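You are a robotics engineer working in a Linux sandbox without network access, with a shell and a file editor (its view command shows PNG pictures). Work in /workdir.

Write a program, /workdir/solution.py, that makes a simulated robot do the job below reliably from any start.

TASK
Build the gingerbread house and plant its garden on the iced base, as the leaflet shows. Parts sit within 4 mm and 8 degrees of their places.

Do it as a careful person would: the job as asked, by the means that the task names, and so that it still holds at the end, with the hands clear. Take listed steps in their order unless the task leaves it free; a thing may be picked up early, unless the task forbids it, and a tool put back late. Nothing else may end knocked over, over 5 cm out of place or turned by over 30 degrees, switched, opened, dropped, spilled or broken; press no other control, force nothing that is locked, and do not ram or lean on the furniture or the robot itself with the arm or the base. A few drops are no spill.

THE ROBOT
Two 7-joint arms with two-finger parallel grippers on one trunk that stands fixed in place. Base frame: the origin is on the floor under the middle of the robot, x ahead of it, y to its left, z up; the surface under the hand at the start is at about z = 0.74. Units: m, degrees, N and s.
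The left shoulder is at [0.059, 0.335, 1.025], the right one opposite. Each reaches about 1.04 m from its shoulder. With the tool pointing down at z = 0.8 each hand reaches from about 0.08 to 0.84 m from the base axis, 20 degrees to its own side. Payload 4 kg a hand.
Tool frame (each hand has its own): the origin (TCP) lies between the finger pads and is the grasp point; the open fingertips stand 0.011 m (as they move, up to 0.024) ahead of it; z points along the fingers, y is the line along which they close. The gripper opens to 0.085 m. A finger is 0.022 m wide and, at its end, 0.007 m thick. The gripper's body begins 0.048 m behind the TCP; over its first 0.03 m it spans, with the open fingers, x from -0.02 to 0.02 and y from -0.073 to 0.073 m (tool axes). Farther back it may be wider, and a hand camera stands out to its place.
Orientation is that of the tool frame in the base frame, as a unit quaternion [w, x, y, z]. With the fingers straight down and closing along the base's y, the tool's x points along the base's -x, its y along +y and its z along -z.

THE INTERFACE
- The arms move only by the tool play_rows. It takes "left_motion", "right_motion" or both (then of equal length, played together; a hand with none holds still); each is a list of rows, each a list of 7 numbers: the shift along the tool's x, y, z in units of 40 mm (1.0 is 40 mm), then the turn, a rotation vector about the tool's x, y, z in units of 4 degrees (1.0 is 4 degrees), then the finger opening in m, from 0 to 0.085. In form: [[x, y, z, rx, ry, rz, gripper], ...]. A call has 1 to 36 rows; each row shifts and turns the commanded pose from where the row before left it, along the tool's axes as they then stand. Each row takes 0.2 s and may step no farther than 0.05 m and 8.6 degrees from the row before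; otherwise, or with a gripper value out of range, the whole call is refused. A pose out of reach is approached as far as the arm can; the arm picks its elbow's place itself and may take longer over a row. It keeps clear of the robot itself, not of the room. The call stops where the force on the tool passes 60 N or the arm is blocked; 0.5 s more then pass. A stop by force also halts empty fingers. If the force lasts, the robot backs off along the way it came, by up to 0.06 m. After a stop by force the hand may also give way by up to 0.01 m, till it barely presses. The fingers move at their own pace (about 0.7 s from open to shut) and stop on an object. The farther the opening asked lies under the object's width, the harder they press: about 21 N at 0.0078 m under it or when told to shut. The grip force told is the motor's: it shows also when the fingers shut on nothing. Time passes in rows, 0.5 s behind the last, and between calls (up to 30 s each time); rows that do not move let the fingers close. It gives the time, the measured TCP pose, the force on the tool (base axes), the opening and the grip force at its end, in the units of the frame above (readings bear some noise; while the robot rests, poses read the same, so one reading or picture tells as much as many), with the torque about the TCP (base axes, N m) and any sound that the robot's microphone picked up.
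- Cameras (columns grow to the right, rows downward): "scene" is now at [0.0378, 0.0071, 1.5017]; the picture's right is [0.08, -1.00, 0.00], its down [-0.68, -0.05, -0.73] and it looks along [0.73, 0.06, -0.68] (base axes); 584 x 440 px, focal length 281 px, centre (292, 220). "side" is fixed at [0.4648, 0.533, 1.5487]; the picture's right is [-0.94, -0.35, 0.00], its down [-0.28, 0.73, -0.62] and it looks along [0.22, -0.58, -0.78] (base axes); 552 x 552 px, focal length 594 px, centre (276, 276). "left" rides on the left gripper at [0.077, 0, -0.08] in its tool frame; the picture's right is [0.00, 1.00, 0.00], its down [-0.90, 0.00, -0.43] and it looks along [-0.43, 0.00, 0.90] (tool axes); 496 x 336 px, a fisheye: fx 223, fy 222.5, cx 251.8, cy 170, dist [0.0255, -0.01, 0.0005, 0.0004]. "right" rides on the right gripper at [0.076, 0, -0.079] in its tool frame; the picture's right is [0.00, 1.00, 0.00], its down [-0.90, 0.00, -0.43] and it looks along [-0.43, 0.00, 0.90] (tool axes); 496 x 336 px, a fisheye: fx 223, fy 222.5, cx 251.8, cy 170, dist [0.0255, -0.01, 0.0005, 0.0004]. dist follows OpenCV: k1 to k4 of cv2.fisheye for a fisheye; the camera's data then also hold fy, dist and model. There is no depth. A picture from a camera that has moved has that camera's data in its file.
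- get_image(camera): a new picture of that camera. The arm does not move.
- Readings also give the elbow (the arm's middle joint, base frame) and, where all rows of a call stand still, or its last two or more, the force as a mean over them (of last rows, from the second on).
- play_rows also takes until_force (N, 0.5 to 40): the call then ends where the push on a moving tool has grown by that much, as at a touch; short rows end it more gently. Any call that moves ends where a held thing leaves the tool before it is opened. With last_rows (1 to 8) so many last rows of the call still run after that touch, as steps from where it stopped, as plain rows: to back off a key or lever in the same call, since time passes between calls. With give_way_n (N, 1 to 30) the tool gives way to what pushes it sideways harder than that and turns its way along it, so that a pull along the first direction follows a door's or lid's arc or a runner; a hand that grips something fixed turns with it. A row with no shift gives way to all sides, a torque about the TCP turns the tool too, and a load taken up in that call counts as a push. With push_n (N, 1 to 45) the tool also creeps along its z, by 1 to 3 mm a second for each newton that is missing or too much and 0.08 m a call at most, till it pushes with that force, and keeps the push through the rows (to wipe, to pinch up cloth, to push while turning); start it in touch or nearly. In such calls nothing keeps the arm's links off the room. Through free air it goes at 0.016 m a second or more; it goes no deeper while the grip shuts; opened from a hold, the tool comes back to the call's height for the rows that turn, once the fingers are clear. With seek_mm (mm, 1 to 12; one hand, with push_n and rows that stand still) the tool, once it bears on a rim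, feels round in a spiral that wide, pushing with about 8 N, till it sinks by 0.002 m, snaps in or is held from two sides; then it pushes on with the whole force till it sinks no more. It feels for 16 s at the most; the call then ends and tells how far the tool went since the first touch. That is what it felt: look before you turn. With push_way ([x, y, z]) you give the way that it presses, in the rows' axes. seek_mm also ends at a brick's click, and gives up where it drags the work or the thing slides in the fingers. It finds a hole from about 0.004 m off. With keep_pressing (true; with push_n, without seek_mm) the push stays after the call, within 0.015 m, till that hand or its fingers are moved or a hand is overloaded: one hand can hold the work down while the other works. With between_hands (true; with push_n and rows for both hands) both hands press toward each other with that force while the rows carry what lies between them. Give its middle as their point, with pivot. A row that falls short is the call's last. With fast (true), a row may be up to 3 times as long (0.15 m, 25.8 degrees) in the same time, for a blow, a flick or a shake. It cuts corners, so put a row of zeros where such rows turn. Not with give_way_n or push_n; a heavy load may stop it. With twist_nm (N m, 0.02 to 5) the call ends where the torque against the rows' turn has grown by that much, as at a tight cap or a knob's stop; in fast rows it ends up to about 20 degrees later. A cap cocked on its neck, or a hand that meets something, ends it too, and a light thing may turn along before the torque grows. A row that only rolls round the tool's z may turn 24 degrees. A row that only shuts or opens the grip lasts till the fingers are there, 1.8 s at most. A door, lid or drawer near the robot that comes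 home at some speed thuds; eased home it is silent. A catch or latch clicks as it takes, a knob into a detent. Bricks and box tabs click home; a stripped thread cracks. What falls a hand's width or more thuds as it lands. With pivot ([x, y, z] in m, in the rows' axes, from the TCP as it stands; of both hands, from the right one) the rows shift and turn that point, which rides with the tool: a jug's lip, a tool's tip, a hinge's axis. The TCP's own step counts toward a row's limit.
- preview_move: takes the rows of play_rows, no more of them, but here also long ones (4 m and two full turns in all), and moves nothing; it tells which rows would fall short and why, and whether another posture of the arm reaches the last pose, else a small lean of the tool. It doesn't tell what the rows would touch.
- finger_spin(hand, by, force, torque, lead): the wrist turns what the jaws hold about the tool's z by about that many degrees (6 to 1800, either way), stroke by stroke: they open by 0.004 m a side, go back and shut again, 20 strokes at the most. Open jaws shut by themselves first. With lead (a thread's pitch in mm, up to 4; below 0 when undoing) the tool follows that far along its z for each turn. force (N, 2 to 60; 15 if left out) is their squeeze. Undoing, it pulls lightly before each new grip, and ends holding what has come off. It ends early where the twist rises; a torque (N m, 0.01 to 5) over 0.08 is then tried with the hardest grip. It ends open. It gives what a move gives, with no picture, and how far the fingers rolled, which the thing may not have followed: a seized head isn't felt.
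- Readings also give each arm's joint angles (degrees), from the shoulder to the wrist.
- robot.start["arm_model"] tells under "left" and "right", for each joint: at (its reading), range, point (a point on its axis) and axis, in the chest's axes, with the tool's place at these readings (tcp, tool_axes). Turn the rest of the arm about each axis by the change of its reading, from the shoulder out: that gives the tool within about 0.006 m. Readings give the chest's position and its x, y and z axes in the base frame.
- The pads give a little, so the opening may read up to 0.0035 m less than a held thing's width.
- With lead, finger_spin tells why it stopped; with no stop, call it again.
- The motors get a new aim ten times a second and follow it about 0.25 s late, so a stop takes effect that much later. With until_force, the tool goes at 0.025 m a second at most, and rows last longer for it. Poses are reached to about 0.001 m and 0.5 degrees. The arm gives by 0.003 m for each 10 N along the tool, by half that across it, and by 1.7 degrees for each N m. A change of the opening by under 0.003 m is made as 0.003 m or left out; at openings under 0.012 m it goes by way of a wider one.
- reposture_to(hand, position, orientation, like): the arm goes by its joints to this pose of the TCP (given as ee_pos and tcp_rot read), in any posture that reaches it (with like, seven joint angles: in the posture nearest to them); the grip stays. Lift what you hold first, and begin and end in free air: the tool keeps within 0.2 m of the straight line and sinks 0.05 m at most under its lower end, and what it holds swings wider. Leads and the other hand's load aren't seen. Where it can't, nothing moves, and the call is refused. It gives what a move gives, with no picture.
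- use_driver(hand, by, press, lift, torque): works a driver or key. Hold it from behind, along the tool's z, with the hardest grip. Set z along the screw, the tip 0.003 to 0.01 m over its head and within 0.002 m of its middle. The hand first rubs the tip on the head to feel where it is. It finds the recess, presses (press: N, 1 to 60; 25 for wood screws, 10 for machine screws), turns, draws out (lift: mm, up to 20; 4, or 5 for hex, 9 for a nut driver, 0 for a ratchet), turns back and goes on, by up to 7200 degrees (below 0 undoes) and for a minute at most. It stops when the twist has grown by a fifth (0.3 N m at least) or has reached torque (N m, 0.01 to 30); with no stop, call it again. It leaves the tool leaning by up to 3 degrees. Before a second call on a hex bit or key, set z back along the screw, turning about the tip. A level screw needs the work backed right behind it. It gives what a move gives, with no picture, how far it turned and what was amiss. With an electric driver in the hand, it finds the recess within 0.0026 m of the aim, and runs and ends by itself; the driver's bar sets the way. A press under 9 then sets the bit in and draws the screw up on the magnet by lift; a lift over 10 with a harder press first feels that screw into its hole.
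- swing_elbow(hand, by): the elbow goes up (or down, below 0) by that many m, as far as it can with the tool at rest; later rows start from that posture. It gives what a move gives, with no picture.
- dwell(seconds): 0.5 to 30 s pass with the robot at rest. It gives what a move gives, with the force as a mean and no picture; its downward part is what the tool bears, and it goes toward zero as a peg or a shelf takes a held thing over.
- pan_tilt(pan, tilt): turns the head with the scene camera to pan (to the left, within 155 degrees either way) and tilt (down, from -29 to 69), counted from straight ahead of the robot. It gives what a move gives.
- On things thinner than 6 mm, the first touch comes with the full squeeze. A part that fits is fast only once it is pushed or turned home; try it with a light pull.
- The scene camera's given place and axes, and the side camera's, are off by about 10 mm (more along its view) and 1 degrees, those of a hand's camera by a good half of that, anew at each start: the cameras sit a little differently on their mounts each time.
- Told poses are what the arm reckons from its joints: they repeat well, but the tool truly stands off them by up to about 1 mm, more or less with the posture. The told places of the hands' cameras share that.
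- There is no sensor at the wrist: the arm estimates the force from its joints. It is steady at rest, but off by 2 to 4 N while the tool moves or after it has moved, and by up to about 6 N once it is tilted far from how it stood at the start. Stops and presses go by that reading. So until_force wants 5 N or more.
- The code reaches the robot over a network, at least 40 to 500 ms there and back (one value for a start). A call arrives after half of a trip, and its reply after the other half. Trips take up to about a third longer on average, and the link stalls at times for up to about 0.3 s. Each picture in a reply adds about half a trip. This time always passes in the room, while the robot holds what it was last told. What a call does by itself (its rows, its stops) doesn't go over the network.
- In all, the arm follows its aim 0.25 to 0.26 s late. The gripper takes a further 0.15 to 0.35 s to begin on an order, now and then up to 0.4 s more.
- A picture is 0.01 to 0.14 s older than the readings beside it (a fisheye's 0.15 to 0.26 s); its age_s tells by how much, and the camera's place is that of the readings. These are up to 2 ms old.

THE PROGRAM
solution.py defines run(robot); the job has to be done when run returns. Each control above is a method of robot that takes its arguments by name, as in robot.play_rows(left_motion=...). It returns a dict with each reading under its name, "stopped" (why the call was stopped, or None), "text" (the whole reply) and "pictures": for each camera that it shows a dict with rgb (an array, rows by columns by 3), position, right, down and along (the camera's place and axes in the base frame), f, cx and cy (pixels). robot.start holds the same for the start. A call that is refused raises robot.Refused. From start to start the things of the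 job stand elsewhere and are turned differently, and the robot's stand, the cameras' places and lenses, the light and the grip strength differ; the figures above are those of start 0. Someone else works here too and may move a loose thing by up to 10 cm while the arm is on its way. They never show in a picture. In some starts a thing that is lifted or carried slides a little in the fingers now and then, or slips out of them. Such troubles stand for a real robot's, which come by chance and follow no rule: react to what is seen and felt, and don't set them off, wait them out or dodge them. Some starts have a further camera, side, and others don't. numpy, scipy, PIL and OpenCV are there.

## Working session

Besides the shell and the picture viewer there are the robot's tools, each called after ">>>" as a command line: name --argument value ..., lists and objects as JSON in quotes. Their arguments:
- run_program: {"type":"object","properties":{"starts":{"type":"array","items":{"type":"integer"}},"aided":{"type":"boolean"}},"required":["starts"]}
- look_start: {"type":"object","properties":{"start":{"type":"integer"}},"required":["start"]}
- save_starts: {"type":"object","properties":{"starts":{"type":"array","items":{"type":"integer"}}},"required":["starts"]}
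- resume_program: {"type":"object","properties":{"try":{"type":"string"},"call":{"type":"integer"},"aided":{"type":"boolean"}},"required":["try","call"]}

Start 0 reads:
time: 0.0
left_ee_pos: [0.4211, 0.1846, 1.0748]
left_tcp_rot: [0.0, 0.0, 1.0, 0.0]
left_ft_force: [0.0, 0.0, 0.0]
left_wrist_torque: [0.0, 0.0, 0.0]
left_grip_width: 0.0853
left_grip_force: 0.0
left_joint angles: [-5.5, 13.8, -35.0, 88.0, 8.0, 80.7, 150.0]
left_elbow: [0.1561, 0.346, 1.4339]
right_ee_pos: [0.4876, -0.2392, 1.0254]
right_tcp_rot: [0.001, -0.001, 1.0, 0.001]
right_ft_force: [0.0, 0.0, 0.0]
right_wrist_torque: [0.0, 0.0, 0.0]
right_grip_width: 0.0853
right_grip_force: 0.1
right_joint angles: [-26.4, 30.7, -62.0, 86.2, 27.3, 79.4, 142.9]
right_elbow: [0.244, -0.431, 1.389]
chest position: [0.0, 0.0001, 1.0247]
chest axes: [[1.0, -0.0004, 0.0], [0.0004, 1.0, 0.0], [0.0, 0.0, 1.0]]
head pan, tilt: [4.4, 42.8]
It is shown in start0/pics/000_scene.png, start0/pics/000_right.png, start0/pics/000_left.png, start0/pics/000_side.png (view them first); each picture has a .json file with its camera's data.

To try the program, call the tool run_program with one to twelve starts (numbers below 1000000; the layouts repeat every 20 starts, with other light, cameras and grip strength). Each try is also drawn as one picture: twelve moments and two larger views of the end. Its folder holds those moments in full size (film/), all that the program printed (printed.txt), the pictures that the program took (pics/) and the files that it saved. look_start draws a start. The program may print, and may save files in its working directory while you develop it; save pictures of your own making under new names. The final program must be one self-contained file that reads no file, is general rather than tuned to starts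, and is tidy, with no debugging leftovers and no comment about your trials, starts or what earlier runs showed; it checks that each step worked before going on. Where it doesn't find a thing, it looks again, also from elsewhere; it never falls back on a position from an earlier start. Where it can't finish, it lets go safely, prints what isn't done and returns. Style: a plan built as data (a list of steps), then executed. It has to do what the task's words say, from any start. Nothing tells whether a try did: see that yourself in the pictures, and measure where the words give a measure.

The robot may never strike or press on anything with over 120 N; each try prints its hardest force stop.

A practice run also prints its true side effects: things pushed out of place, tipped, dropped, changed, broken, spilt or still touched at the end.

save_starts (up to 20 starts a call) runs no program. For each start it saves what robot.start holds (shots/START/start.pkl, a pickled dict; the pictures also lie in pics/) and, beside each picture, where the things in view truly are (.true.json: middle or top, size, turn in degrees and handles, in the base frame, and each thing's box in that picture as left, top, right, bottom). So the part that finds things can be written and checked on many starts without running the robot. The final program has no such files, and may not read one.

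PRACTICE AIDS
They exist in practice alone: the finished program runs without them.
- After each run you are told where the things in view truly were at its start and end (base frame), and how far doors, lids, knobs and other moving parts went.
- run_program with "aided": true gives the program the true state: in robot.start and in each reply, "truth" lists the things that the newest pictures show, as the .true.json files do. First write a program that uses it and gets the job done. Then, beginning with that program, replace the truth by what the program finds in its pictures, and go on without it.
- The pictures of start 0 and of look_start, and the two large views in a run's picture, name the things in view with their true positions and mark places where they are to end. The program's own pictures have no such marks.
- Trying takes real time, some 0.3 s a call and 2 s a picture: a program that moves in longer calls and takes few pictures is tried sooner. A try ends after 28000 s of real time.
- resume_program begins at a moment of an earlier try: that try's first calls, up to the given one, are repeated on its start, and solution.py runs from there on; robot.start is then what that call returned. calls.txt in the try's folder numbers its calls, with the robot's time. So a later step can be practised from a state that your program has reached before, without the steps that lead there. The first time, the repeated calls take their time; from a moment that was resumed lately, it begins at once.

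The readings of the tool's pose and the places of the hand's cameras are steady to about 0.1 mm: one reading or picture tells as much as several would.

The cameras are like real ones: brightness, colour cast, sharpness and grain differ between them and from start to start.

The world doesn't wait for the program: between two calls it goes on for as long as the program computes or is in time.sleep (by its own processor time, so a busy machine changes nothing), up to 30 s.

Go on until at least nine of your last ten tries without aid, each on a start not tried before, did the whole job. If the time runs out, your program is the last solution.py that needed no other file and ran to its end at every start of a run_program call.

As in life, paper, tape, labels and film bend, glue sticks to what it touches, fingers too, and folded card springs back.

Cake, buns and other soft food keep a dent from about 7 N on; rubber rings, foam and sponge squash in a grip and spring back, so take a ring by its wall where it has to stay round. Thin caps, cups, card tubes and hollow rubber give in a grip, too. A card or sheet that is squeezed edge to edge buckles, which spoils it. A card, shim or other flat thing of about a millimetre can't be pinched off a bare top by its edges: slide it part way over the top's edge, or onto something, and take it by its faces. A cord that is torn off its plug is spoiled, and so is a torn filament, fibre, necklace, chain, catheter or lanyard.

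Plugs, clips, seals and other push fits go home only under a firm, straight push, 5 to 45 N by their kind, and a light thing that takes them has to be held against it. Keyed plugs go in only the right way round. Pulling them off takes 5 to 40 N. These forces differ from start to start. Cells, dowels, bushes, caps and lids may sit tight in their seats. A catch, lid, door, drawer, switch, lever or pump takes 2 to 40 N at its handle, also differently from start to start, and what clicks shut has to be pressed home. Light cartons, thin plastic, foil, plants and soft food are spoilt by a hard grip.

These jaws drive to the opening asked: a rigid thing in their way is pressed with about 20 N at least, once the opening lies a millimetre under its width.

```bash
cd /workdir; ls -laR . | head -50; cat start0/pics/*.json
```

```text
.:
total 16
drwxr-xr-x  4 agent agent 4096 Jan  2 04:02 .
drwxr-xr-x 22 root  root  4096 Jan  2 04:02 ..
drwxr-xr-x  2 agent agent 4096 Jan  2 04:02 pics
drwxr-xr-x  3 agent agent 4096 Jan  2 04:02 start0

./pics:
total 8
drwxr-xr-x 2 agent agent 4096 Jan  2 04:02 .
drwxr-xr-x 4 agent agent 4096 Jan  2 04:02 ..

./start0:
total 12
drwxr-xr-x 3 agent agent 4096 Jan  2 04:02 .
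drwxr-xr-x 4 agent agent 4096 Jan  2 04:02 ..
drwxr-xr-x 2 agent agent 4096 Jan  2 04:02 pics

./start0/pics:
total 1460
drwxr-xr-x 2 agent agent   4096 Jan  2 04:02 .
drwxr-xr-x 3 agent agent   4096 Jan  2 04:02 ..
-rw-r--r-- 1 agent agent    271 Jan  1  1970 000_left.json
-rw-r--r-- 1 agent agent 288302 Jan  1  1970 000_left.png
-rw-r--r-- 1 agent agent    270 Jan  1  1970 000_right.json
-rw-r--r-- 1 agent agent 269923 Jan  1  1970 000_right.png
-rw-r--r-- 1 agent agent    196 Jan  1  1970 000_scene.json
-rw-r--r-- 1 agent agent 427124 Jan  1  1970 000_scene.png
-rw-r--r-- 1 agent agent    198 Jan  1  1970 000_side.json
-rw-r--r-- 1 agent agent 478353 Jan  1  1970 000_side.png
{"position": [0.3434, 0.1844, 1.1539], "right": [0.0004, 1.0, -0.0003], "down": [0.9021, -0.0002, 0.4314], "along": [0.4314, -0.0005, -0.9021], "f": 223.0, "cx": 251.8, "cy": 170.0, "fy": 222.5, "dist": [0.0255, -0.01, 0.0005, 0.0004], "model": "fisheye", "age_s": 0.196}{"position": [0.4112, -0.2405, 1.1042], "right": [-0.0016, 1.0, 0.0006], "down": [0.9016, 0.0012, 0.4326], "along": [0.4326, 0.0012, -0.9016], "f": 223.0, "cx": 251.8, "cy": 170.0, "fy": 222.5, "dist": [0.0255, -0.01, 0.0005, 0.0004], "model": "fisheye", "age_s": 0.167}{"position": [0.0378, 0.0071, 1.5017], "right": [0.076, -0.9971, 0.0], "down": [-0.6776, -0.0516, -0.7336], "along": [0.7315, 0.0557, -0.6796], "f": 281.1, "cx": 292.0, "cy": 220.0, "age_s": 0.05}{"position": [0.4648, 0.533, 1.5487], "right": [-0.9357, -0.3528, 0.0], "down": [-0.2764, 0.7331, -0.6214], "along": [0.2193, -0.5815, -0.7835], "f": 594.3, "cx": 276.0, "cy": 276.0, "age_s": 0.103}
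```

View /workdir/start0/pics/000_scene.png

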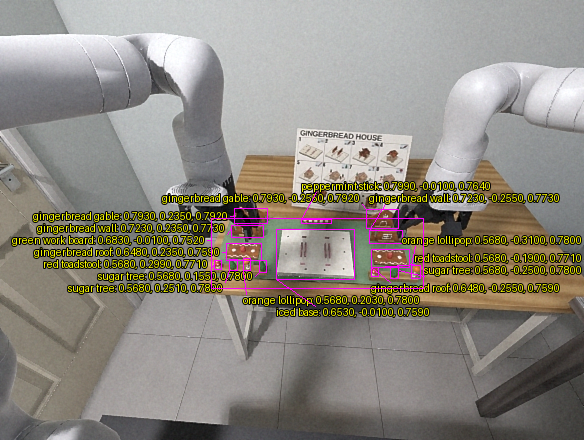

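View /workdir/start0/pics/000_side.png

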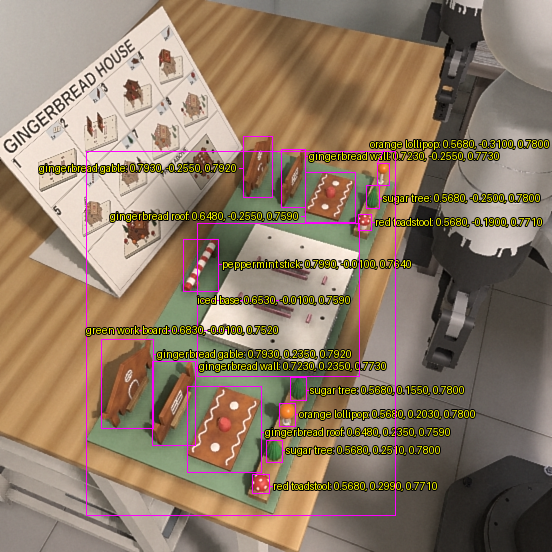

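View /workdir/start0/pics/000_left.png

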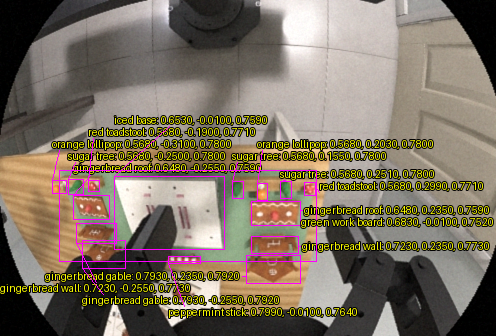

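View /workdir/start0/pics/000_right.png

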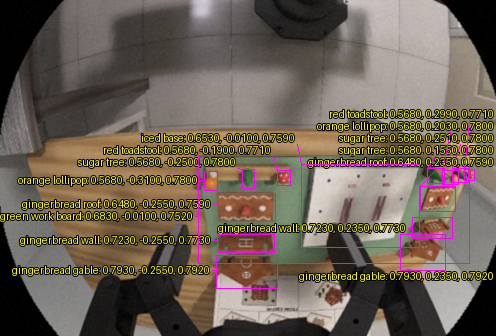

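>>> save_starts --starts '[0,1,2,3,4,5,6,7,8,9,10,11,12,13,14,15,16,17,18,19]'

```text
shots/0: start.pkl, pics/000_scene.true.json, pics/000_right.true.json, pics/000_left.true.json, pics/000_side.true.json
shots/1: start.pkl, pics/000_scene.true.json, pics/000_right.true.json, pics/000_left.true.json, pics/000_side.true.json
shots/2: start.pkl, pics/000_scene.true.json, pics/000_right.true.json, pics/000_left.true.json, pics/000_side.true.json
shots/3: start.pkl, pics/000_scene.true.json, pics/000_right.true.json, pics/000_left.true.json, pics/000_side.true.json
shots/4: start.pkl, pics/000_scene.true.json, pics/000_right.true.json, pics/000_left.true.json, pics/000_side.true.json
shots/5: start.pkl, pics/000_scene.true.json, pics/000_right.true.json, pics/000_left.true.json, pics/000_side.true.json
shots/6: start.pkl, pics/000_scene.true.json, pics/000_right.true.json, pics/000_left.true.json, pics/000_side.true.json
shots/7: start.pkl, pics/000_scene.true.json, pics/000_right.true.json, pics/000_left.true.json, pics/000_side.true.json
shots/8: start.pkl, pics/000_scene.true.json, pics/000_right.true.json, pics/000_left.true.json, pics/000_side.true.json
shots/9: start.pkl, pics/000_scene.true.json, pics/000_right.true.json, pics/000_left.true.json, pics/000_side.true.json
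shots/10: start.pkl, pics/000_scene.true.json, pics/000_right.true.json, pics/000_left.true.json, pics/000_side.true.json
shots/11: start.pkl, pics/000_scene.true.json, pics/000_right.true.json, pics/000_left.true.json, pics/000_side.true.json
shots/12: start.pkl, pics/000_scene.true.json, pics/000_right.true.json, pics/000_left.true.json, pics/000_side.true.json
shots/13: start.pkl, pics/000_scene.true.json, pics/000_right.true.json, pics/000_left.true.json, pics/000_side.true.json
shots/14: start.pkl, pics/000_scene.true.json, pics/000_right.true.json, pics/000_left.true.json, pics/000_side.true.json
shots/15: start.pkl, pics/000_scene.true.json, pics/000_right.true.json, pics/000_left.true.json, pics/000_side.true.json
shots/16: start.pkl, pics/000_scene.true.json, pics/000_right.true.json, pics/000_left.true.json, pics/000_side.true.json
shots/17: start.pkl, pics/000_scene.true.json, pics/000_right.true.json, pics/000_left.true.json, pics/000_side.true.json
shots/18: start.pkl, pics/000_scene.true.json, pics/000_right.true.json, pics/000_left.true.json, pics/000_side.true.json
shots/19: start.pkl, pics/000_scene.true.json, pics/000_right.true.json, pics/000_left.true.json, pics/000_side.true.json
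```

```bash
cd /workdir; nproc; free -g; python3 -c "import cv2, numpy, scipy; print(cv2.__version__, numpy.__version__, scipy.__version__)"; python3 --version; pip list 2>/dev/null
```

```text
2
               total        used        free      shared  buff/cache   available
Mem:               3           0           3           0           0           3
Swap:              0           0           0
4.12.0 2.3.5 1.16.1
Python 3.13.15
```

```bash
cd /workdir; ls shots/0 shots/0/pics; cat shots/0/pics/000_side.true.json; python3 -c "
import pickle
d=pickle.load(open('shots/0/start.pkl','rb'))
for k,v in d.items():
    if k=='pictures': print(k, {c:{kk:(vv if kk!='rgb' else vv.shape) for kk,vv in p.items()} for c,p in v.items()})
    else: print(k, repr(v))
"
```

```text
shots/0:
pics
start.pkl

shots/0/pics:
000_left.json
000_left.png
000_left.true.json
000_right.json
000_right.png
000_right.true.json
000_scene.json
000_scene.png
000_scene.true.json
000_side.json
000_side.png
000_side.true.json
{"time_s": 0.0, "things": [{"name": "gingerbread wall", "centre": [0.723, 0.235, 0.773], "size": [0.11, 0.006, 0.05], "yaw": -90.0, "tilt": 0, "foot_top_z": [0.748, 0.798], "box": [152, 361, 195, 445]}, {"name": "gingerbread gable", "centre": [0.793, 0.235, 0.792], "size": [0.133, 0.006, 0.088], "yaw": -90.0, "tilt": 0, "foot_top_z": [0.748, 0.836], "box": [101, 339, 153, 428]}, {"name": "gingerbread roof", "centre": [0.648, 0.235, 0.759], "size": [0.065, 0.11, 0.023], "yaw": 0.0, "tilt": 0, "foot_top_z": [0.748, 0.771], "box": [187, 386, 261, 472]}, {"name": "gingerbread wall", "centre": [0.723, -0.255, 0.773], "size": [0.11, 0.006, 0.05], "yaw": -90.0, "tilt": 0, "foot_top_z": [0.748, 0.798], "box": [281, 149, 305, 207]}, {"name": "gingerbread gable", "centre": [0.793, -0.255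, 0.792], "size": [0.133, 0.006, 0.088], "yaw": -90.0, "tilt": 0, "foot_top_z": [0.748, 0.836], "box": [243, 136, 272, 197]}, {"name": "gingerbread roof", "centre": [0.648, -0.255, 0.759], "size": [0.065, 0.11, 0.023], "yaw": 0.0, "tilt": 0, "foot_top_z": [0.748, 0.771], "box": [305, 172, 355, 222]}, {"name": "peppermint stick", "centre": [0.799, -0.01, 0.764], "size": [0.012, 0.11, 0.012], "yaw": 0.0, "tilt": 9, "foot_top_z": [0.757, 0.771], "box": [183, 239, 218, 291]}, {"name": "sugar tree", "centre": [0.568, 0.155, 0.78], "size": [0.022, 0.022, 0.059], "yaw": -90.0, "tilt": 0, "foot_top_z": [0.751, 0.81], "box": [290, 377, 306, 400]}, {"name": "sugar tree", "centre": [0.568, 0.251, 0.78], "size": [0.022, 0.022, 0.059], "yaw": -90.0, "tilt": 0, "foot_top_z": [0.751, 0.81], "box": [266, 440, 282, 462]}, {"name": "sugar tree", "centre": [0.568, -0.25, 0.78], "size": [0.022, 0.022, 0.059], "yaw": -90.0, "tilt": 0, "foot_top_z": [0.751, 0.81], "box": [366, 185, 379, 208]}, {"name": "orange lollipop", "centre": [0.568, 0.203, 0.78], "size": [0.02, 0.02, 0.059], "yaw": -90.0, "tilt": 0, "foot_top_z": [0.751, 0.81], "box": [279, 403, 295, 426]}, {"name": "orange lollipop", "centre": [0.568, -0.31, 0.78], "size": [0.02, 0.02, 0.059], "yaw": -90.0, "tilt": 0, "foot_top_z": [0.751, 0.81], "box": [377, 163, 389, 185]}, {"name": "red toadstool", "centre": [0.568, 0.299, 0.771], "size": [0.022, 0.022, 0.04], "yaw": -90.0, "tilt": 0, "foot_top_z": [0.751, 0.791], "box": [252, 474, 269, 493]}, {"name": "red toadstool", "centre": [0.568, -0.19, 0.771], "size": [0.022, 0.022, 0.04], "yaw": -90.0, "tilt": 0, "foot_top_z": [0.751, 0.791], "box": [358, 214, 371, 230]}, {"name": "iced base", "centre": [0.653, -0.01, 0.759], "size": [0.244, 0.194, 0.022], "yaw": -90.0, "tilt": 0, "foot_top_z":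 [0.748, 0.77], "box": [197, 223, 359, 376]}, {"name": "green work board", "centre": [0.683, -0.01, 0.752], "size": [0.66, 0.28, 0.024], "yaw": -90.0, "tilt": 0, "foot_top_z": [0.74, 0.764], "box": [86, 151, 395, 515]}]}stopped None
text 'time: 0.0\nleft_ee_pos: [0.4211, 0.1846, 1.0748]\nleft_tcp_rot: [0.0, 0.0, 1.0, 0.0]\nleft_ft_force: [0.0, 0.0, 0.0]\nleft_wrist_torque: [0.0, 0.0, 0.0]\nleft_grip_width: 0.0853\nleft_grip_force: 0.0\nleft_joint angles: [-5.5, 13.8, -35.0, 88.0, 8.0, 80.7, 150.0]\nleft_elbow: [0.1561, 0.346, 1.4339]\nright_ee_pos: [0.4876, -0.2392, 1.0254]\nright_tcp_rot: [0.001, -0.001, 1.0, 0.001]\nright_ft_force: [0.0, 0.0, 0.0]\nright_wrist_torque: [0.0, 0.0, 0.0]\nright_grip_width: 0.0853\nright_grip_force: 0.1\nright_joint angles: [-26.4, 30.7, -62.0, 86.2, 27.3, 79.4, 142.9]\nright_elbow: [0.244, -0.431, 1.389]\nchest position: [0.0, 0.0001, 1.0247]\nchest axes: [[1.0, -0.0004, 0.0], [0.0004, 1.0, 0.0], [0.0, 0.0, 1.0]]\nhead pan, tilt: [4.4, 42.8]'
time 0.0
left_ee_pos [0.4211, 0.1846, 1.0748]
left_tcp_rot [0.0, 0.0, 1.0, 0.0]
left_ft_force [0.0, 0.0, 0.0]
left_wrist_torque [0.0, 0.0, 0.0]
left_grip_width 0.0853
left_grip_force 0.0
left_joint angles [-5.5, 13.8, -35.0, 88.0, 8.0, 80.7, 150.0]
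left_elbow [0.1561, 0.346, 1.4339]
right_ee_pos [0.4876, -0.2392, 1.0254]
right_tcp_rot [0.001, -0.001, 1.0, 0.001]
right_ft_force [0.0, 0.0, 0.0]
right_wrist_torque [0.0, 0.0, 0.0]
right_grip_width 0.0853
right_grip_force 0.1
right_joint angles [-26.4, 30.7, -62.0, 86.2, 27.3, 79.4, 142.9]
right_elbow [0.244, -0.431, 1.389]
chest position [0.0, 0.0001, 1.0247]
chest axes [[1.0, -0.0004, 0.0], [0.0004, 1.0, 0.0], [0.0, 0.0, 1.0]]
head pan, tilt [4.4, 42.8]
pictures {'scene': {'position': array([0.0378, 0.0071, 1.5017]), 'right': array([ 0.076 , -0.9971,  0.    ]), 'down': array([-0.6776, -0.0516, -0.7336]), 'along': array([ 0.7315,  0.0557, -0.6796]), 'f': 281.1, 'cx': 292.0, 'cy': 220.0, 'age_s': 0.05, 'rgb': (440, 584, 3)}, 'right': {'position': array([ 0.4112, -0.2405,  1.1042]), 'right': array([-1.6e-03,  1.0e+00,  6.0e-04]), 'down': array([0.9016, 0.0012, 0.4326]), 'along': array([ 0.4326,  0.0012, -0.9016]), 'f': 223.0, 'cx': 251.8, 'cy': 170.0, 'fy': 222.5, 'dist': array([ 0.0255, -0.01  ,  0.0005,  0.0004]), 'model': 'fisheye', 'age_s': 0.167, 'rgb': (336, 496, 3)}, 'left': {'position': array([0.3434, 0.1844, 1.1539]), 'right': array([ 4.e-04,  1.e+00, -3.e-04]), 'down': array([ 9.021e-01, -2.000e-04,  4.314e-01]), 'along': array([ 4.314e-01, -5.000e-04, -9.021e-01]), 'f': 223.0, 'cx': 251.8, 'cy': 170.0, 'fy': 222.5, 'dist': array([ 0.0255, -0.01  ,  0.0005,  0.0004]), 'model': 'fisheye', 'age_s': 0.196, 'rgb': (336, 496, 3)}, 'side': {'position': array([0.4648, 0.533 , 1.5487]), 'right': array([-0.9357, -0.3528,  0.    ]), 'down': array([-0.2764,  0.7331, -0.6214]), 'along': array([ 0.2193, -0.5815, -0.7835]), 'f': 594.3, 'cx': 276.0, 'cy': 276.0, 'age_s': 0.103, 'rgb': (552, 552, 3)}}
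arm_model {'left': {'at': [-5.48, 13.78, -34.98, 88.04, 7.96, 80.68, 149.99], 'range': [[-175.0, 175.0], [-126.0, 126.0], [-175.0, 175.0], [2.0, 145.0], [-175.0, 175.0], [-117.0, 117.0], [-175.0, 175.0]], 'point': [[0.06, 0.33, -0.1284], [0.0595, 0.3353, 0.0], [0.1088, 0.3465, 0.2043], [0.1556, 0.3457, 0.4095], [0.3307, 0.2373, 0.3767], [0.4211, 0.1849, 0.3595], [0.4211, 0.1847, 0.1921]], 'axis': [[0.0, 0.0, -1.0], [-0.0955, 0.9954, 0.0], [0.2371, 0.0228, 0.9712], [0.476, 0.8688, -0.1366], [0.8545, -0.4936, -0.1618], [0.5002, 0.8659, 0.0001], [0.0001, 0.0001, -1.0]], 'slides': [False, False, False, False, False, False, False], 'tcp': [0.4211, 0.1847, 0.05], 'tool_axes': [[-1.0, 0.0001, -0.0001], [0.0001, 1.0, 0.0001], [0.0001, 0.0001, -1.0]]}, 'right': {'at': [-26.44, 30.71, -61.98, 86.22, 27.29, 79.38, 142.92], 'range': [[-175.0, 175.0], [-126.0, 126.0], [-175.0, 175.0], [2.0, 145.0], [-175.0, 175.0], [-117.0, 117.0], [-175.0, 175.0]], 'point': [[0.06, -0.33, -0.1284], [0.0576, -0.3348, 0.0], [0.151, -0.3884, 0.1809], [0.2442, -0.4314, 0.3646], [0.4044, -0.3027, 0.3294], [0.4873, -0.2396, 0.3101], [0.4874, -0.2393, 0.1426]], 'axis': [[0.0, 0.0, 1.0], [0.4452, 0.8954, 0.0], [-0.4573, 0.2274, -0.8597], [-0.4704, 0.7586, 0.4509], [-0.7832, -0.5943, 0.1827], [-0.6044, 0.7967, 0.0001], [-0.0012, -0.001, 1.0]], 'slides': [False, False, False, False, False, False, False], 'tcp': [0.4876, -0.2391, 0.0006], 'tool_axes': [[-1.0, -0.0019, -0.0012], [-0.0019, 1.0, 0.001], [0.0012, 0.001, -1.0]]}}
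```

```bash
cd /workdir; python3 -c "
import json,pickle
for s in range(20):
    d=pickle.load(open(f'shots/{s}/start.pkl','rb'))
    th={}
    for c in ['scene','side','left','right']:
        try: t=json.load(open(f'shots/{s}/pics/000_{c}.true.json'))['things']
        except: continue
        for x in t: th[(x['name'],tuple(x['centre']))]=x
    print('START',s,list(d['pictures']),d['left_ee_pos'],d['right_ee_pos'],d['head pan, tilt'])
    for k in sorted(th):
        x=th[k]; print('   ',x['name'],x['centre'],x['size'],x['yaw'],x['tilt'],x['foot_top_z'],{kk:v for kk,v in x.items() if kk not in('name','centre','size','yaw','tilt','foot_top_z','box')} or '')
" > truth_all.txt; head -130 truth_all.txt; grep -E "START|board|iced" truth_all.txt
```

```text
START 0 ['scene', 'right', 'left', 'side'] [0.4211, 0.1846, 1.0748] [0.4876, -0.2392, 1.0254] [4.4, 42.8]
    gingerbread gable [0.793, -0.255, 0.792] [0.133, 0.006, 0.088] -90.0 0 [0.748, 0.836] 
    gingerbread gable [0.793, 0.235, 0.792] [0.133, 0.006, 0.088] -90.0 0 [0.748, 0.836] 
    gingerbread roof [0.648, -0.255, 0.759] [0.065, 0.11, 0.023] 0.0 0 [0.748, 0.771] 
    gingerbread roof [0.648, 0.235, 0.759] [0.065, 0.11, 0.023] 0.0 0 [0.748, 0.771] 
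    gingerbread wall [0.723, -0.255, 0.773] [0.11, 0.006, 0.05] -90.0 0 [0.748, 0.798] 
    gingerbread wall [0.723, 0.235, 0.773] [0.11, 0.006, 0.05] -90.0 0 [0.748, 0.798] 
    green work board [0.683, -0.01, 0.752] [0.66, 0.28, 0.024] -90.0 0 [0.74, 0.764] 
    iced base [0.653, -0.01, 0.759] [0.244, 0.194, 0.022] -90.0 0 [0.748, 0.77] 
    orange lollipop [0.568, -0.31, 0.78] [0.02, 0.02, 0.059] -90.0 0 [0.751, 0.81] 
    orange lollipop [0.568, 0.203, 0.78] [0.02, 0.02, 0.059] -90.0 0 [0.751, 0.81] 
    peppermint stick [0.799, -0.01, 0.764] [0.012, 0.11, 0.012] 0.0 9 [0.757, 0.771] 
    red toadstool [0.568, -0.19, 0.771] [0.022, 0.022, 0.04] -90.0 0 [0.751, 0.791] 
    red toadstool [0.568, 0.299, 0.771] [0.022, 0.022, 0.04] -90.0 0 [0.751, 0.791] 
    sugar tree [0.568, -0.25, 0.78] [0.022, 0.022, 0.059] -90.0 0 [0.751, 0.81] 
    sugar tree [0.568, 0.155, 0.78] [0.022, 0.022, 0.059] -90.0 0 [0.751, 0.81] 
    sugar tree [0.568, 0.251, 0.78] [0.022, 0.022, 0.059] -90.0 0 [0.751, 0.81] 
START 1 ['scene', 'right', 'left', 'side'] [0.4263, 0.1722, 1.0772] [0.4805, -0.2532, 0.9928] [6.0, 38.7]
    gingerbread gable [0.793, -0.255, 0.792] [0.133, 0.006, 0.088] -90.0 0 [0.748, 0.836] 
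    gingerbread gable [0.793, 0.235, 0.792] [0.133, 0.006, 0.088] -90.0 0 [0.748, 0.836] 
    gingerbread roof [0.648, -0.255, 0.759] [0.065, 0.11, 0.023] 0.0 0 [0.748, 0.771] 
    gingerbread roof [0.648, 0.235, 0.759] [0.065, 0.11, 0.023] 0.0 0 [0.748, 0.771] 
    gingerbread wall [0.723, -0.255, 0.773] [0.11, 0.006, 0.05] -90.0 0 [0.748, 0.798] 
    gingerbread wall [0.723, 0.235, 0.773] [0.11, 0.006, 0.05] -90.0 0 [0.748, 0.798] 
    green work board [0.683, -0.01, 0.752] [0.66, 0.28, 0.024] -90.0 0 [0.74, 0.764] 
    iced base [0.653, -0.01, 0.759] [0.244, 0.194, 0.022] -90.0 0 [0.748, 0.77] 
    orange lollipop [0.568, -0.31, 0.78] [0.02, 0.02, 0.059] -90.0 0 [0.751, 0.81] 
    orange lollipop [0.568, 0.203, 0.78] [0.02, 0.02, 0.059] -90.0 0 [0.751, 0.81] 
    peppermint stick [0.799, -0.01, 0.764] [0.012, 0.11, 0.012] 0.0 9 [0.757, 0.771] 
    red toadstool [0.568, -0.19, 0.771] [0.022, 0.022, 0.04] -90.0 0 [0.751, 0.791] 
    red toadstool [0.568, 0.299, 0.771] [0.022, 0.022, 0.04] -90.0 0 [0.751, 0.791] 
    sugar tree [0.568, -0.25, 0.78] [0.022, 0.022, 0.059] -90.0 0 [0.751, 0.81] 
    sugar tree [0.568, 0.155, 0.78] [0.022, 0.022, 0.059] -90.0 0 [0.751, 0.81] 
    sugar tree [0.568, 0.251, 0.78] [0.022, 0.022, 0.059] -90.0 0 [0.751, 0.81] 
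START 2 ['scene', 'right', 'left', 'side'] [0.5156, 0.1713, 1.0153] [0.5166, -0.1684, 1.04] [-5.3, 48.6]
    gingerbread gable [0.793, -0.255, 0.792] [0.133, 0.006, 0.088] -90.0 0 [0.748, 0.836] 
    gingerbread gable [0.793, 0.235, 0.792] [0.133, 0.006, 0.088] -90.0 0 [0.748, 0.836] 
    gingerbread roof [0.648, -0.255, 0.759] [0.065, 0.11, 0.023] 0.0 0 [0.748, 0.771] 
    gingerbread roof [0.648, 0.235, 0.759] [0.065, 0.11, 0.023] 0.0 0 [0.748, 0.771] 
    gingerbread wall [0.723, -0.255, 0.773] [0.11, 0.006, 0.05] -90.0 0 [0.748, 0.798] 
    gingerbread wall [0.723, 0.235, 0.773] [0.11, 0.006, 0.05] -90.0 0 [0.748, 0.798] 
    green work board [0.683, -0.01, 0.752] [0.66, 0.28, 0.024] -90.0 0 [0.74, 0.764] 
    iced base [0.653, -0.01, 0.759] [0.244, 0.194, 0.022] -90.0 0 [0.748, 0.77] 
    orange lollipop [0.568, -0.31, 0.78] [0.02, 0.02, 0.059] -90.0 0 [0.751, 0.81] 
    orange lollipop [0.568, 0.203, 0.78] [0.02, 0.02, 0.059] -90.0 0 [0.751, 0.81] 
    peppermint stick [0.799, -0.01, 0.764] [0.012, 0.11, 0.012] 0.0 9 [0.757, 0.771] 
    red toadstool [0.568, -0.19, 0.771] [0.022, 0.022, 0.04] -90.0 0 [0.751, 0.791] 
    red toadstool [0.568, 0.299, 0.771] [0.022, 0.022, 0.04] -90.0 0 [0.751, 0.791] 
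    sugar tree [0.568, -0.25, 0.78] [0.022, 0.022, 0.059] -90.0 0 [0.751, 0.81] 
    sugar tree [0.568, 0.155, 0.78] [0.022, 0.022, 0.059] -90.0 0 [0.751, 0.81] 
    sugar tree [0.568, 0.251, 0.78] [0.022, 0.022, 0.059] -90.0 0 [0.751, 0.81] 
START 3 ['scene', 'right', 'left', 'side'] [0.4859, 0.2433, 1.0658] [0.486, -0.2429, 1.0532] [2.5, 53.3]
    gingerbread gable [0.793, -0.255, 0.792] [0.133, 0.006, 0.088] -90.0 0 [0.748, 0.836] 
    gingerbread gable [0.793, 0.235, 0.792] [0.133, 0.006, 0.088] -90.0 0 [0.748, 0.836] 
    gingerbread roof [0.648, -0.255, 0.759] [0.065, 0.11, 0.023] 0.0 0 [0.748, 0.771] 
    gingerbread roof [0.648, 0.235, 0.759] [0.065, 0.11, 0.023] 0.0 0 [0.748, 0.771] 
    gingerbread wall [0.723, -0.255, 0.773] [0.11, 0.006, 0.05] -90.0 0 [0.748, 0.798] 
    gingerbread wall [0.723, 0.235, 0.773] [0.11, 0.006, 0.05] -90.0 0 [0.748, 0.798] 
    green work board [0.683, -0.01, 0.752] [0.66, 0.28, 0.024] -90.0 0 [0.74, 0.764] 
    iced base [0.653, -0.01, 0.759] [0.244, 0.194, 0.022] -90.0 0 [0.748, 0.77] 
    orange lollipop [0.568, -0.31, 0.78] [0.02, 0.02, 0.059] -90.0 0 [0.751, 0.81] 
    orange lollipop [0.568, 0.203, 0.78] [0.02, 0.02, 0.059] -90.0 0 [0.751, 0.81] 
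    peppermint stick [0.799, -0.01, 0.764] [0.012, 0.11, 0.012] 0.0 9 [0.757, 0.771] 
    red toadstool [0.568, -0.19, 0.771] [0.022, 0.022, 0.04] -90.0 0 [0.751, 0.791] 
    red toadstool [0.568, 0.299, 0.771] [0.022, 0.022, 0.04] -90.0 0 [0.751, 0.791] 
    sugar tree [0.568, -0.25, 0.78] [0.022, 0.022, 0.059] -90.0 0 [0.751, 0.81] 
    sugar tree [0.568, 0.155, 0.78] [0.022, 0.022, 0.059] -90.0 0 [0.751, 0.81] 
    sugar tree [0.568, 0.251, 0.78] [0.022, 0.022, 0.059] -90.0 0 [0.751, 0.81] 
START 4 ['scene', 'right', 'left', 'side'] [0.4356, 0.147, 1.0605] [0.5135, -0.1768, 1.0378] [-2.9, 47.1]
    gingerbread gable [0.793, -0.255, 0.792] [0.133, 0.006, 0.088] -90.0 0 [0.748, 0.836] 
    gingerbread gable [0.793, 0.235, 0.792] [0.133, 0.006, 0.088] -90.0 0 [0.748, 0.836] 
    gingerbread roof [0.648, -0.255, 0.759] [0.065, 0.11, 0.023] 0.0 0 [0.748, 0.771] 
    gingerbread roof [0.648, 0.235, 0.759] [0.065, 0.11, 0.023] 0.0 0 [0.748, 0.771] 
    gingerbread wall [0.723, -0.255, 0.773] [0.11, 0.006, 0.05] -90.0 0 [0.748, 0.798] 
    gingerbread wall [0.723, 0.235, 0.773] [0.11, 0.006, 0.05] -90.0 0 [0.748, 0.798] 
    green work board [0.683, -0.01, 0.752] [0.66, 0.28, 0.024] -90.0 0 [0.74, 0.764] 
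    iced base [0.653, -0.01, 0.759] [0.244, 0.194, 0.022] -90.0 0 [0.748, 0.77] 
    orange lollipop [0.568, -0.31, 0.78] [0.02, 0.02, 0.059] -90.0 0 [0.751, 0.81] 
    orange lollipop [0.568, 0.203, 0.78] [0.02, 0.02, 0.059] -90.0 0 [0.751, 0.81] 
    peppermint stick [0.799, -0.01, 0.764] [0.012, 0.11, 0.012] 0.0 9 [0.757, 0.771] 
    red toadstool [0.568, -0.19, 0.771] [0.022, 0.022, 0.04] -90.0 0 [0.751, 0.791] 
    red toadstool [0.568, 0.299, 0.771] [0.022, 0.022, 0.04] -90.0 0 [0.751, 0.791] 
    sugar tree [0.568, -0.25, 0.78] [0.022, 0.022, 0.059] -90.0 0 [0.751, 0.81] 
    sugar tree [0.568, 0.155, 0.78] [0.022, 0.022, 0.059] -90.0 0 [0.751, 0.81] 
    sugar tree [0.568, 0.251, 0.78] [0.022, 0.022, 0.059] -90.0 0 [0.751, 0.81] 
START 5 ['scene', 'right', 'left', 'side'] [0.482, 0.2507, 1.0526] [0.4312, -0.1597, 1.0934] [-2.0, 47.3]
    gingerbread gable [0.793, -0.255, 0.792] [0.133, 0.006, 0.088] -90.0 0 [0.748, 0.836] 
    gingerbread gable [0.793, 0.235, 0.792] [0.133, 0.006, 0.088] -90.0 0 [0.748, 0.836] 
    gingerbread roof [0.648, -0.255, 0.759] [0.065, 0.11, 0.023] 0.0 0 [0.748, 0.771] 
    gingerbread roof [0.648, 0.235, 0.759] [0.065, 0.11, 0.023] 0.0 0 [0.748, 0.771] 
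    gingerbread wall [0.723, -0.255, 0.773] [0.11, 0.006, 0.05] -90.0 0 [0.748, 0.798] 
    gingerbread wall [0.723, 0.235, 0.773] [0.11, 0.006, 0.05] -90.0 0 [0.748, 0.798] 
    green work board [0.683, -0.01, 0.752] [0.66, 0.28, 0.024] -90.0 0 [0.74, 0.764] 
    iced base [0.653, -0.01, 0.759] [0.244, 0.194, 0.022] -90.0 0 [0.748, 0.77] 
    orange lollipop [0.568, -0.31, 0.78] [0.02, 0.02, 0.059] -90.0 0 [0.751, 0.81] 
    orange lollipop [0.568, 0.203, 0.78] [0.02, 0.02, 0.059] -90.0 0 [0.751, 0.81] 
    peppermint stick [0.799, -0.01, 0.764] [0.012, 0.11, 0.012] 0.0 9 [0.757, 0.771] 
    red toadstool [0.568, -0.19, 0.771] [0.022, 0.022, 0.04] -90.0 0 [0.751, 0.791] 
    red toadstool [0.568, 0.299, 0.771] [0.022, 0.022, 0.04] -90.0 0 [0.751, 0.791] 
    sugar tree [0.568, -0.25, 0.78] [0.022, 0.022, 0.059] -90.0 0 [0.751, 0.81] 
    sugar tree [0.568, 0.155, 0.78] [0.022, 0.022, 0.059] -90.0 0 [0.751, 0.81] 
    sugar tree [0.568, 0.251, 0.78] [0.022, 0.022, 0.059] -90.0 0 [0.751, 0.81] 
START 6 ['scene', 'right', 'left', 'side'] [0.4388, 0.1378, 1.0727] [0.4324, -0.157, 1.0894] [-4.5, 48.3]
    gingerbread gable [0.793, -0.255, 0.792] [0.133, 0.006, 0.088] -90.0 0 [0.748, 0.836] 
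    gingerbread gable [0.793, 0.235, 0.792] [0.133, 0.006, 0.088] -90.0 0 [0.748, 0.836] 
    gingerbread roof [0.648, -0.255, 0.759] [0.065, 0.11, 0.023] 0.0 0 [0.748, 0.771] 
    gingerbread roof [0.648, 0.235, 0.759] [0.065, 0.11, 0.023] 0.0 0 [0.748, 0.771] 
    gingerbread wall [0.723, -0.255, 0.773] [0.11, 0.006, 0.05] -90.0 0 [0.748, 0.798] 
    gingerbread wall [0.723, 0.235, 0.773] [0.11, 0.006, 0.05] -90.0 0 [0.748, 0.798] 
    green work board [0.683, -0.01, 0.752] [0.66, 0.28, 0.024] -90.0 0 [0.74, 0.764] 
    iced base [0.653, -0.01, 0.759] [0.244, 0.194, 0.022] -90.0 0 [0.748, 0.77] 
    orange lollipop [0.568, -0.31, 0.78] [0.02, 0.02, 0.059] -90.0 0 [0.751, 0.81] 
    orange lollipop [0.568, 0.203, 0.78] [0.02, 0.02, 0.059] -90.0 0 [0.751, 0.81] 
    peppermint stick [0.799, -0.01, 0.764] [0.012, 0.11, 0.012] 0.0 9 [0.757, 0.771] 
    red toadstool [0.568, -0.19, 0.771] [0.022, 0.022, 0.04] -90.0 0 [0.751, 0.791] 
    red toadstool [0.568, 0.299, 0.771] [0.022, 0.022, 0.04] -90.0 0 [0.751, 0.791] 
    sugar tree [0.568, -0.25, 0.78] [0.022, 0.022, 0.059] -90.0 0 [0.751, 0.81] 
    sugar tree [0.568, 0.155, 0.78] [0.022, 0.022, 0.059] -90.0 0 [0.751, 0.81] 
    sugar tree [0.568, 0.251, 0.78] [0.022, 0.022, 0.059] -90.0 0 [0.751, 0.81] 
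START 7 ['scene', 'right', 'left', 'side'] [0.5178, 0.1661, 0.9948] [0.4932, -0.2276, 1.0252] [2.6, 53.0]
    gingerbread gable [0.793, -0.255, 0.792] [0.133, 0.006, 0.088] -90.0 0 [0.748, 0.836] 
    gingerbread gable [0.793, 0.235, 0.792] [0.133, 0.006, 0.088] -90.0 0 [0.748, 0.836] 
    gingerbread roof [0.648, -0.255, 0.759] [0.065, 0.11, 0.023] 0.0 0 [0.748, 0.771] 
    gingerbread roof [0.648, 0.235, 0.759] [0.065, 0.11, 0.023] 0.0 0 [0.748, 0.771] 
    gingerbread wall [0.723, -0.255, 0.773] [0.11, 0.006, 0.05] -90.0 0 [0.748, 0.798] 
    gingerbread wall [0.723, 0.235, 0.773] [0.11, 0.006, 0.05] -90.0 0 [0.748, 0.798] 
    green work board [0.683, -0.01, 0.752] [0.66, 0.28, 0.024] -90.0 0 [0.74, 0.764] 
    iced base [0.653, -0.01, 0.759] [0.244, 0.194, 0.022] -90.0 0 [0.748, 0.77] 
    orange lollipop [0.568, -0.31, 0.78] [0.02, 0.02, 0.059] -90.0 0 [0.751, 0.81] 
    orange lollipop [0.568, 0.203, 0.78] [0.02, 0.02, 0.059] -90.0 0 [0.751, 0.81] 
START 0 ['scene', 'right', 'left', 'side'] [0.4211, 0.1846, 1.0748] [0.4876, -0.2392, 1.0254] [4.4, 42.8]
    green work board [0.683, -0.01, 0.752] [0.66, 0.28, 0.024] -90.0 0 [0.74, 0.764] 
    iced base [0.653, -0.01, 0.759] [0.244, 0.194, 0.022] -90.0 0 [0.748, 0.77] 
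START 1 ['scene', 'right', 'left', 'side'] [0.4263, 0.1722, 1.0772] [0.4805, -0.2532, 0.9928] [6.0, 38.7]
    green work board [0.683, -0.01, 0.752] [0.66, 0.28, 0.024] -90.0 0 [0.74, 0.764] 
    iced base [0.653, -0.01, 0.759] [0.244, 0.194, 0.022] -90.0 0 [0.748, 0.77] 
START 2 ['scene', 'right', 'left', 'side'] [0.5156, 0.1713, 1.0153] [0.5166, -0.1684, 1.04] [-5.3, 48.6]
    green work board [0.683, -0.01, 0.752] [0.66, 0.28, 0.024] -90.0 0 [0.74, 0.764] 
    iced base [0.653, -0.01, 0.759] [0.244, 0.194, 0.022] -90.0 0 [0.748, 0.77] 
START 3 ['scene', 'right', 'left', 'side'] [0.4859, 0.2433, 1.0658] [0.486, -0.2429, 1.0532] [2.5, 53.3]
    green work board [0.683, -0.01, 0.752] [0.66, 0.28, 0.024] -90.0 0 [0.74, 0.764] 
    iced base [0.653, -0.01, 0.759] [0.244, 0.194, 0.022] -90.0 0 [0.748, 0.77] 
START 4 ['scene', 'right', 'left', 'side'] [0.4356, 0.147, 1.0605] [0.5135, -0.1768, 1.0378] [-2.9, 47.1]
    green work board [0.683, -0.01, 0.752] [0.66, 0.28, 0.024] -90.0 0 [0.74, 0.764] 
    iced base [0.653, -0.01, 0.759] [0.244, 0.194, 0.022] -90.0 0 [0.748, 0.77] 
START 5 ['scene', 'right', 'left', 'side'] [0.482, 0.2507, 1.0526] [0.4312, -0.1597, 1.0934] [-2.0, 47.3]
    green work board [0.683, -0.01, 0.752] [0.66, 0.28, 0.024] -90.0 0 [0.74, 0.764] 
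    iced base [0.653, -0.01, 0.759] [0.244, 0.194, 0.022] -90.0 0 [0.748, 0.77] 
START 6 ['scene', 'right', 'left', 'side'] [0.4388, 0.1378, 1.0727] [0.4324, -0.157, 1.0894] [-4.5, 48.3]
    green work board [0.683, -0.01, 0.752] [0.66, 0.28, 0.024] -90.0 0 [0.74, 0.764] 
    iced base [0.653, -0.01, 0.759] [0.244, 0.194, 0.022] -90.0 0 [0.748, 0.77] 
START 7 ['scene', 'right', 'left', 'side'] [0.5178, 0.1661, 0.9948] [0.4932, -0.2276, 1.0252] [2.6, 53.0]
    green work board [0.683, -0.01, 0.752] [0.66, 0.28, 0.024] -90.0 0 [0.74, 0.764] 
    iced base [0.653, -0.01, 0.759] [0.244, 0.194, 0.022] -90.0 0 [0.748, 0.77] 
START 8 ['scene', 'right', 'left', 'side'] [0.4883, 0.2382, 1.0004] [0.5065, -0.1973, 1.0553] [-2.4, 41.5]
    green work board [0.683, -0.01, 0.752] [0.66, 0.28, 0.024] -90.0 0 [0.74, 0.764] 
    iced base [0.653, -0.01, 0.759] [0.244, 0.194, 0.022] -90.0 0 [0.748, 0.77] 
START 9 ['scene', 'right', 'left', 'side'] [0.4134, 0.2011, 1.0904] [0.5058, -0.1982, 0.9976] [5.2, 49.7]
    green work board [0.683, -0.01, 0.752] [0.66, 0.28, 0.024] -90.0 0 [0.74, 0.764] 
    iced base [0.653, -0.01, 0.759] [0.244, 0.194, 0.022] -90.0 0 [0.748, 0.77] 
START 10 ['scene', 'right', 'left', 'side'] [0.4289, 0.1661, 1.0725] [0.5156, -0.1718, 1.03] [-8.8, 51.9]
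    green work board [0.683, -0.01, 0.752] [0.66, 0.28, 0.024] -90.0 0 [0.74, 0.764] 
    iced base [0.653, -0.01, 0.759] [0.244, 0.194, 0.022] -90.0 0 [0.748, 0.77] 
START 11 ['scene', 'right', 'left', 'side'] [0.4391, 0.1399, 1.0787] [0.5014, -0.2092, 1.0063] [-0.3, 48.3]
    green work board [0.683, -0.01, 0.752] [0.66, 0.28, 0.024] -90.0 0 [0.74, 0.764] 
    iced base [0.653, -0.01, 0.759] [0.244, 0.194, 0.022] -90.0 0 [0.748, 0.77] 
START 12 ['scene', 'right', 'left', 'side'] [0.4293, 0.1645, 1.062] [0.5188, -0.1607, 1.0194] [-3.3, 47.8]
    green work board [0.683, -0.01, 0.752] [0.66, 0.28, 0.024] -90.0 0 [0.74, 0.764] 
    iced base [0.653, -0.01, 0.759] [0.244, 0.194, 0.022] -90.0 0 [0.748, 0.77] 
START 13 ['scene', 'right', 'left', 'side'] [0.5073, 0.1945, 1.0118] [0.4795, -0.2551, 1.0568] [1.0, 47.3]
    green work board [0.683, -0.01, 0.752] [0.66, 0.28, 0.024] -90.0 0 [0.74, 0.764] 
    iced base [0.653, -0.01, 0.759] [0.244, 0.194, 0.022] -90.0 0 [0.748, 0.77] 
START 14 ['scene', 'right', 'left', 'side'] [0.4991, 0.214, 1.0603] [0.5192, -0.1612, 1.03] [-11.3, 56.5]
    green work board [0.683, -0.01, 0.752] [0.66, 0.28, 0.024] -90.0 0 [0.74, 0.764] 
    iced base [0.653, -0.01, 0.759] [0.244, 0.194, 0.022] -90.0 0 [0.748, 0.77] 
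START 15 ['scene', 'right', 'left', 'side'] [0.5104, 0.1878, 1.0427] [0.4358, -0.1456, 1.0609] [-1.8, 48.2]
    green work board [0.683, -0.01, 0.752] [0.66, 0.28, 0.024] -90.0 0 [0.74, 0.764] 
    iced base [0.653, -0.01, 0.759] [0.244, 0.194, 0.022] -90.0 0 [0.748, 0.77] 
START 16 ['scene', 'right', 'left', 'side'] [0.5026, 0.2059, 0.9939] [0.4295, -0.1647, 1.0703] [4.0, 37.9]
    green work board [0.683, -0.01, 0.752] [0.66, 0.28, 0.024] -90.0 0 [0.74, 0.764] 
    iced base [0.653, -0.01, 0.759] [0.244, 0.194, 0.022] -90.0 0 [0.748, 0.77] 
START 17 ['scene', 'right', 'left', 'side'] [0.4169, 0.1945, 1.0901] [0.4996, -0.2155, 1.0392] [5.3, 54.6]
    green work board [0.683, -0.01, 0.752] [0.66, 0.28, 0.024] -90.0 0 [0.74, 0.764] 
    iced base [0.653, -0.01, 0.759] [0.244, 0.194, 0.022] -90.0 0 [0.748, 0.77] 
START 18 ['scene', 'right', 'left', 'side'] [0.4775, 0.26, 1.0771] [0.5124, -0.1826, 1.0066] [-2.6, 48.5]
    green work board [0.683, -0.01, 0.752] [0.66, 0.28, 0.024] -90.0 0 [0.74, 0.764] 
    iced base [0.653, -0.01, 0.759] [0.244, 0.194, 0.022] -90.0 0 [0.748, 0.77] 
START 19 ['scene', 'right', 'left', 'side'] [0.4864, 0.2413, 1.0401] [0.4091, -0.2095, 1.0822] [0.4, 35.7]
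    green work board [0.683, -0.01, 0.752] [0.66, 0.28, 0.024] -90.0 0 [0.74, 0.764] 
    iced base [0.653, -0.01, 0.759] [0.244, 0.194, 0.022] -90.0 0 [0.748, 0.77] 
```

```bash
cd /workdir; mkdir -p v; python3 -c "
import cv2,pickle
d=pickle.load(open('shots/0/start.pkl','rb'))
im=d['pictures']['side']['rgb'][:,:,::-1]
cv2.imwrite('v/a.png',cv2.resize(im[0:530,0:420],None,fx=2.5,fy=2.5,interpolation=cv2.INTER_CUBIC))
"
```

```text
(no output)
```

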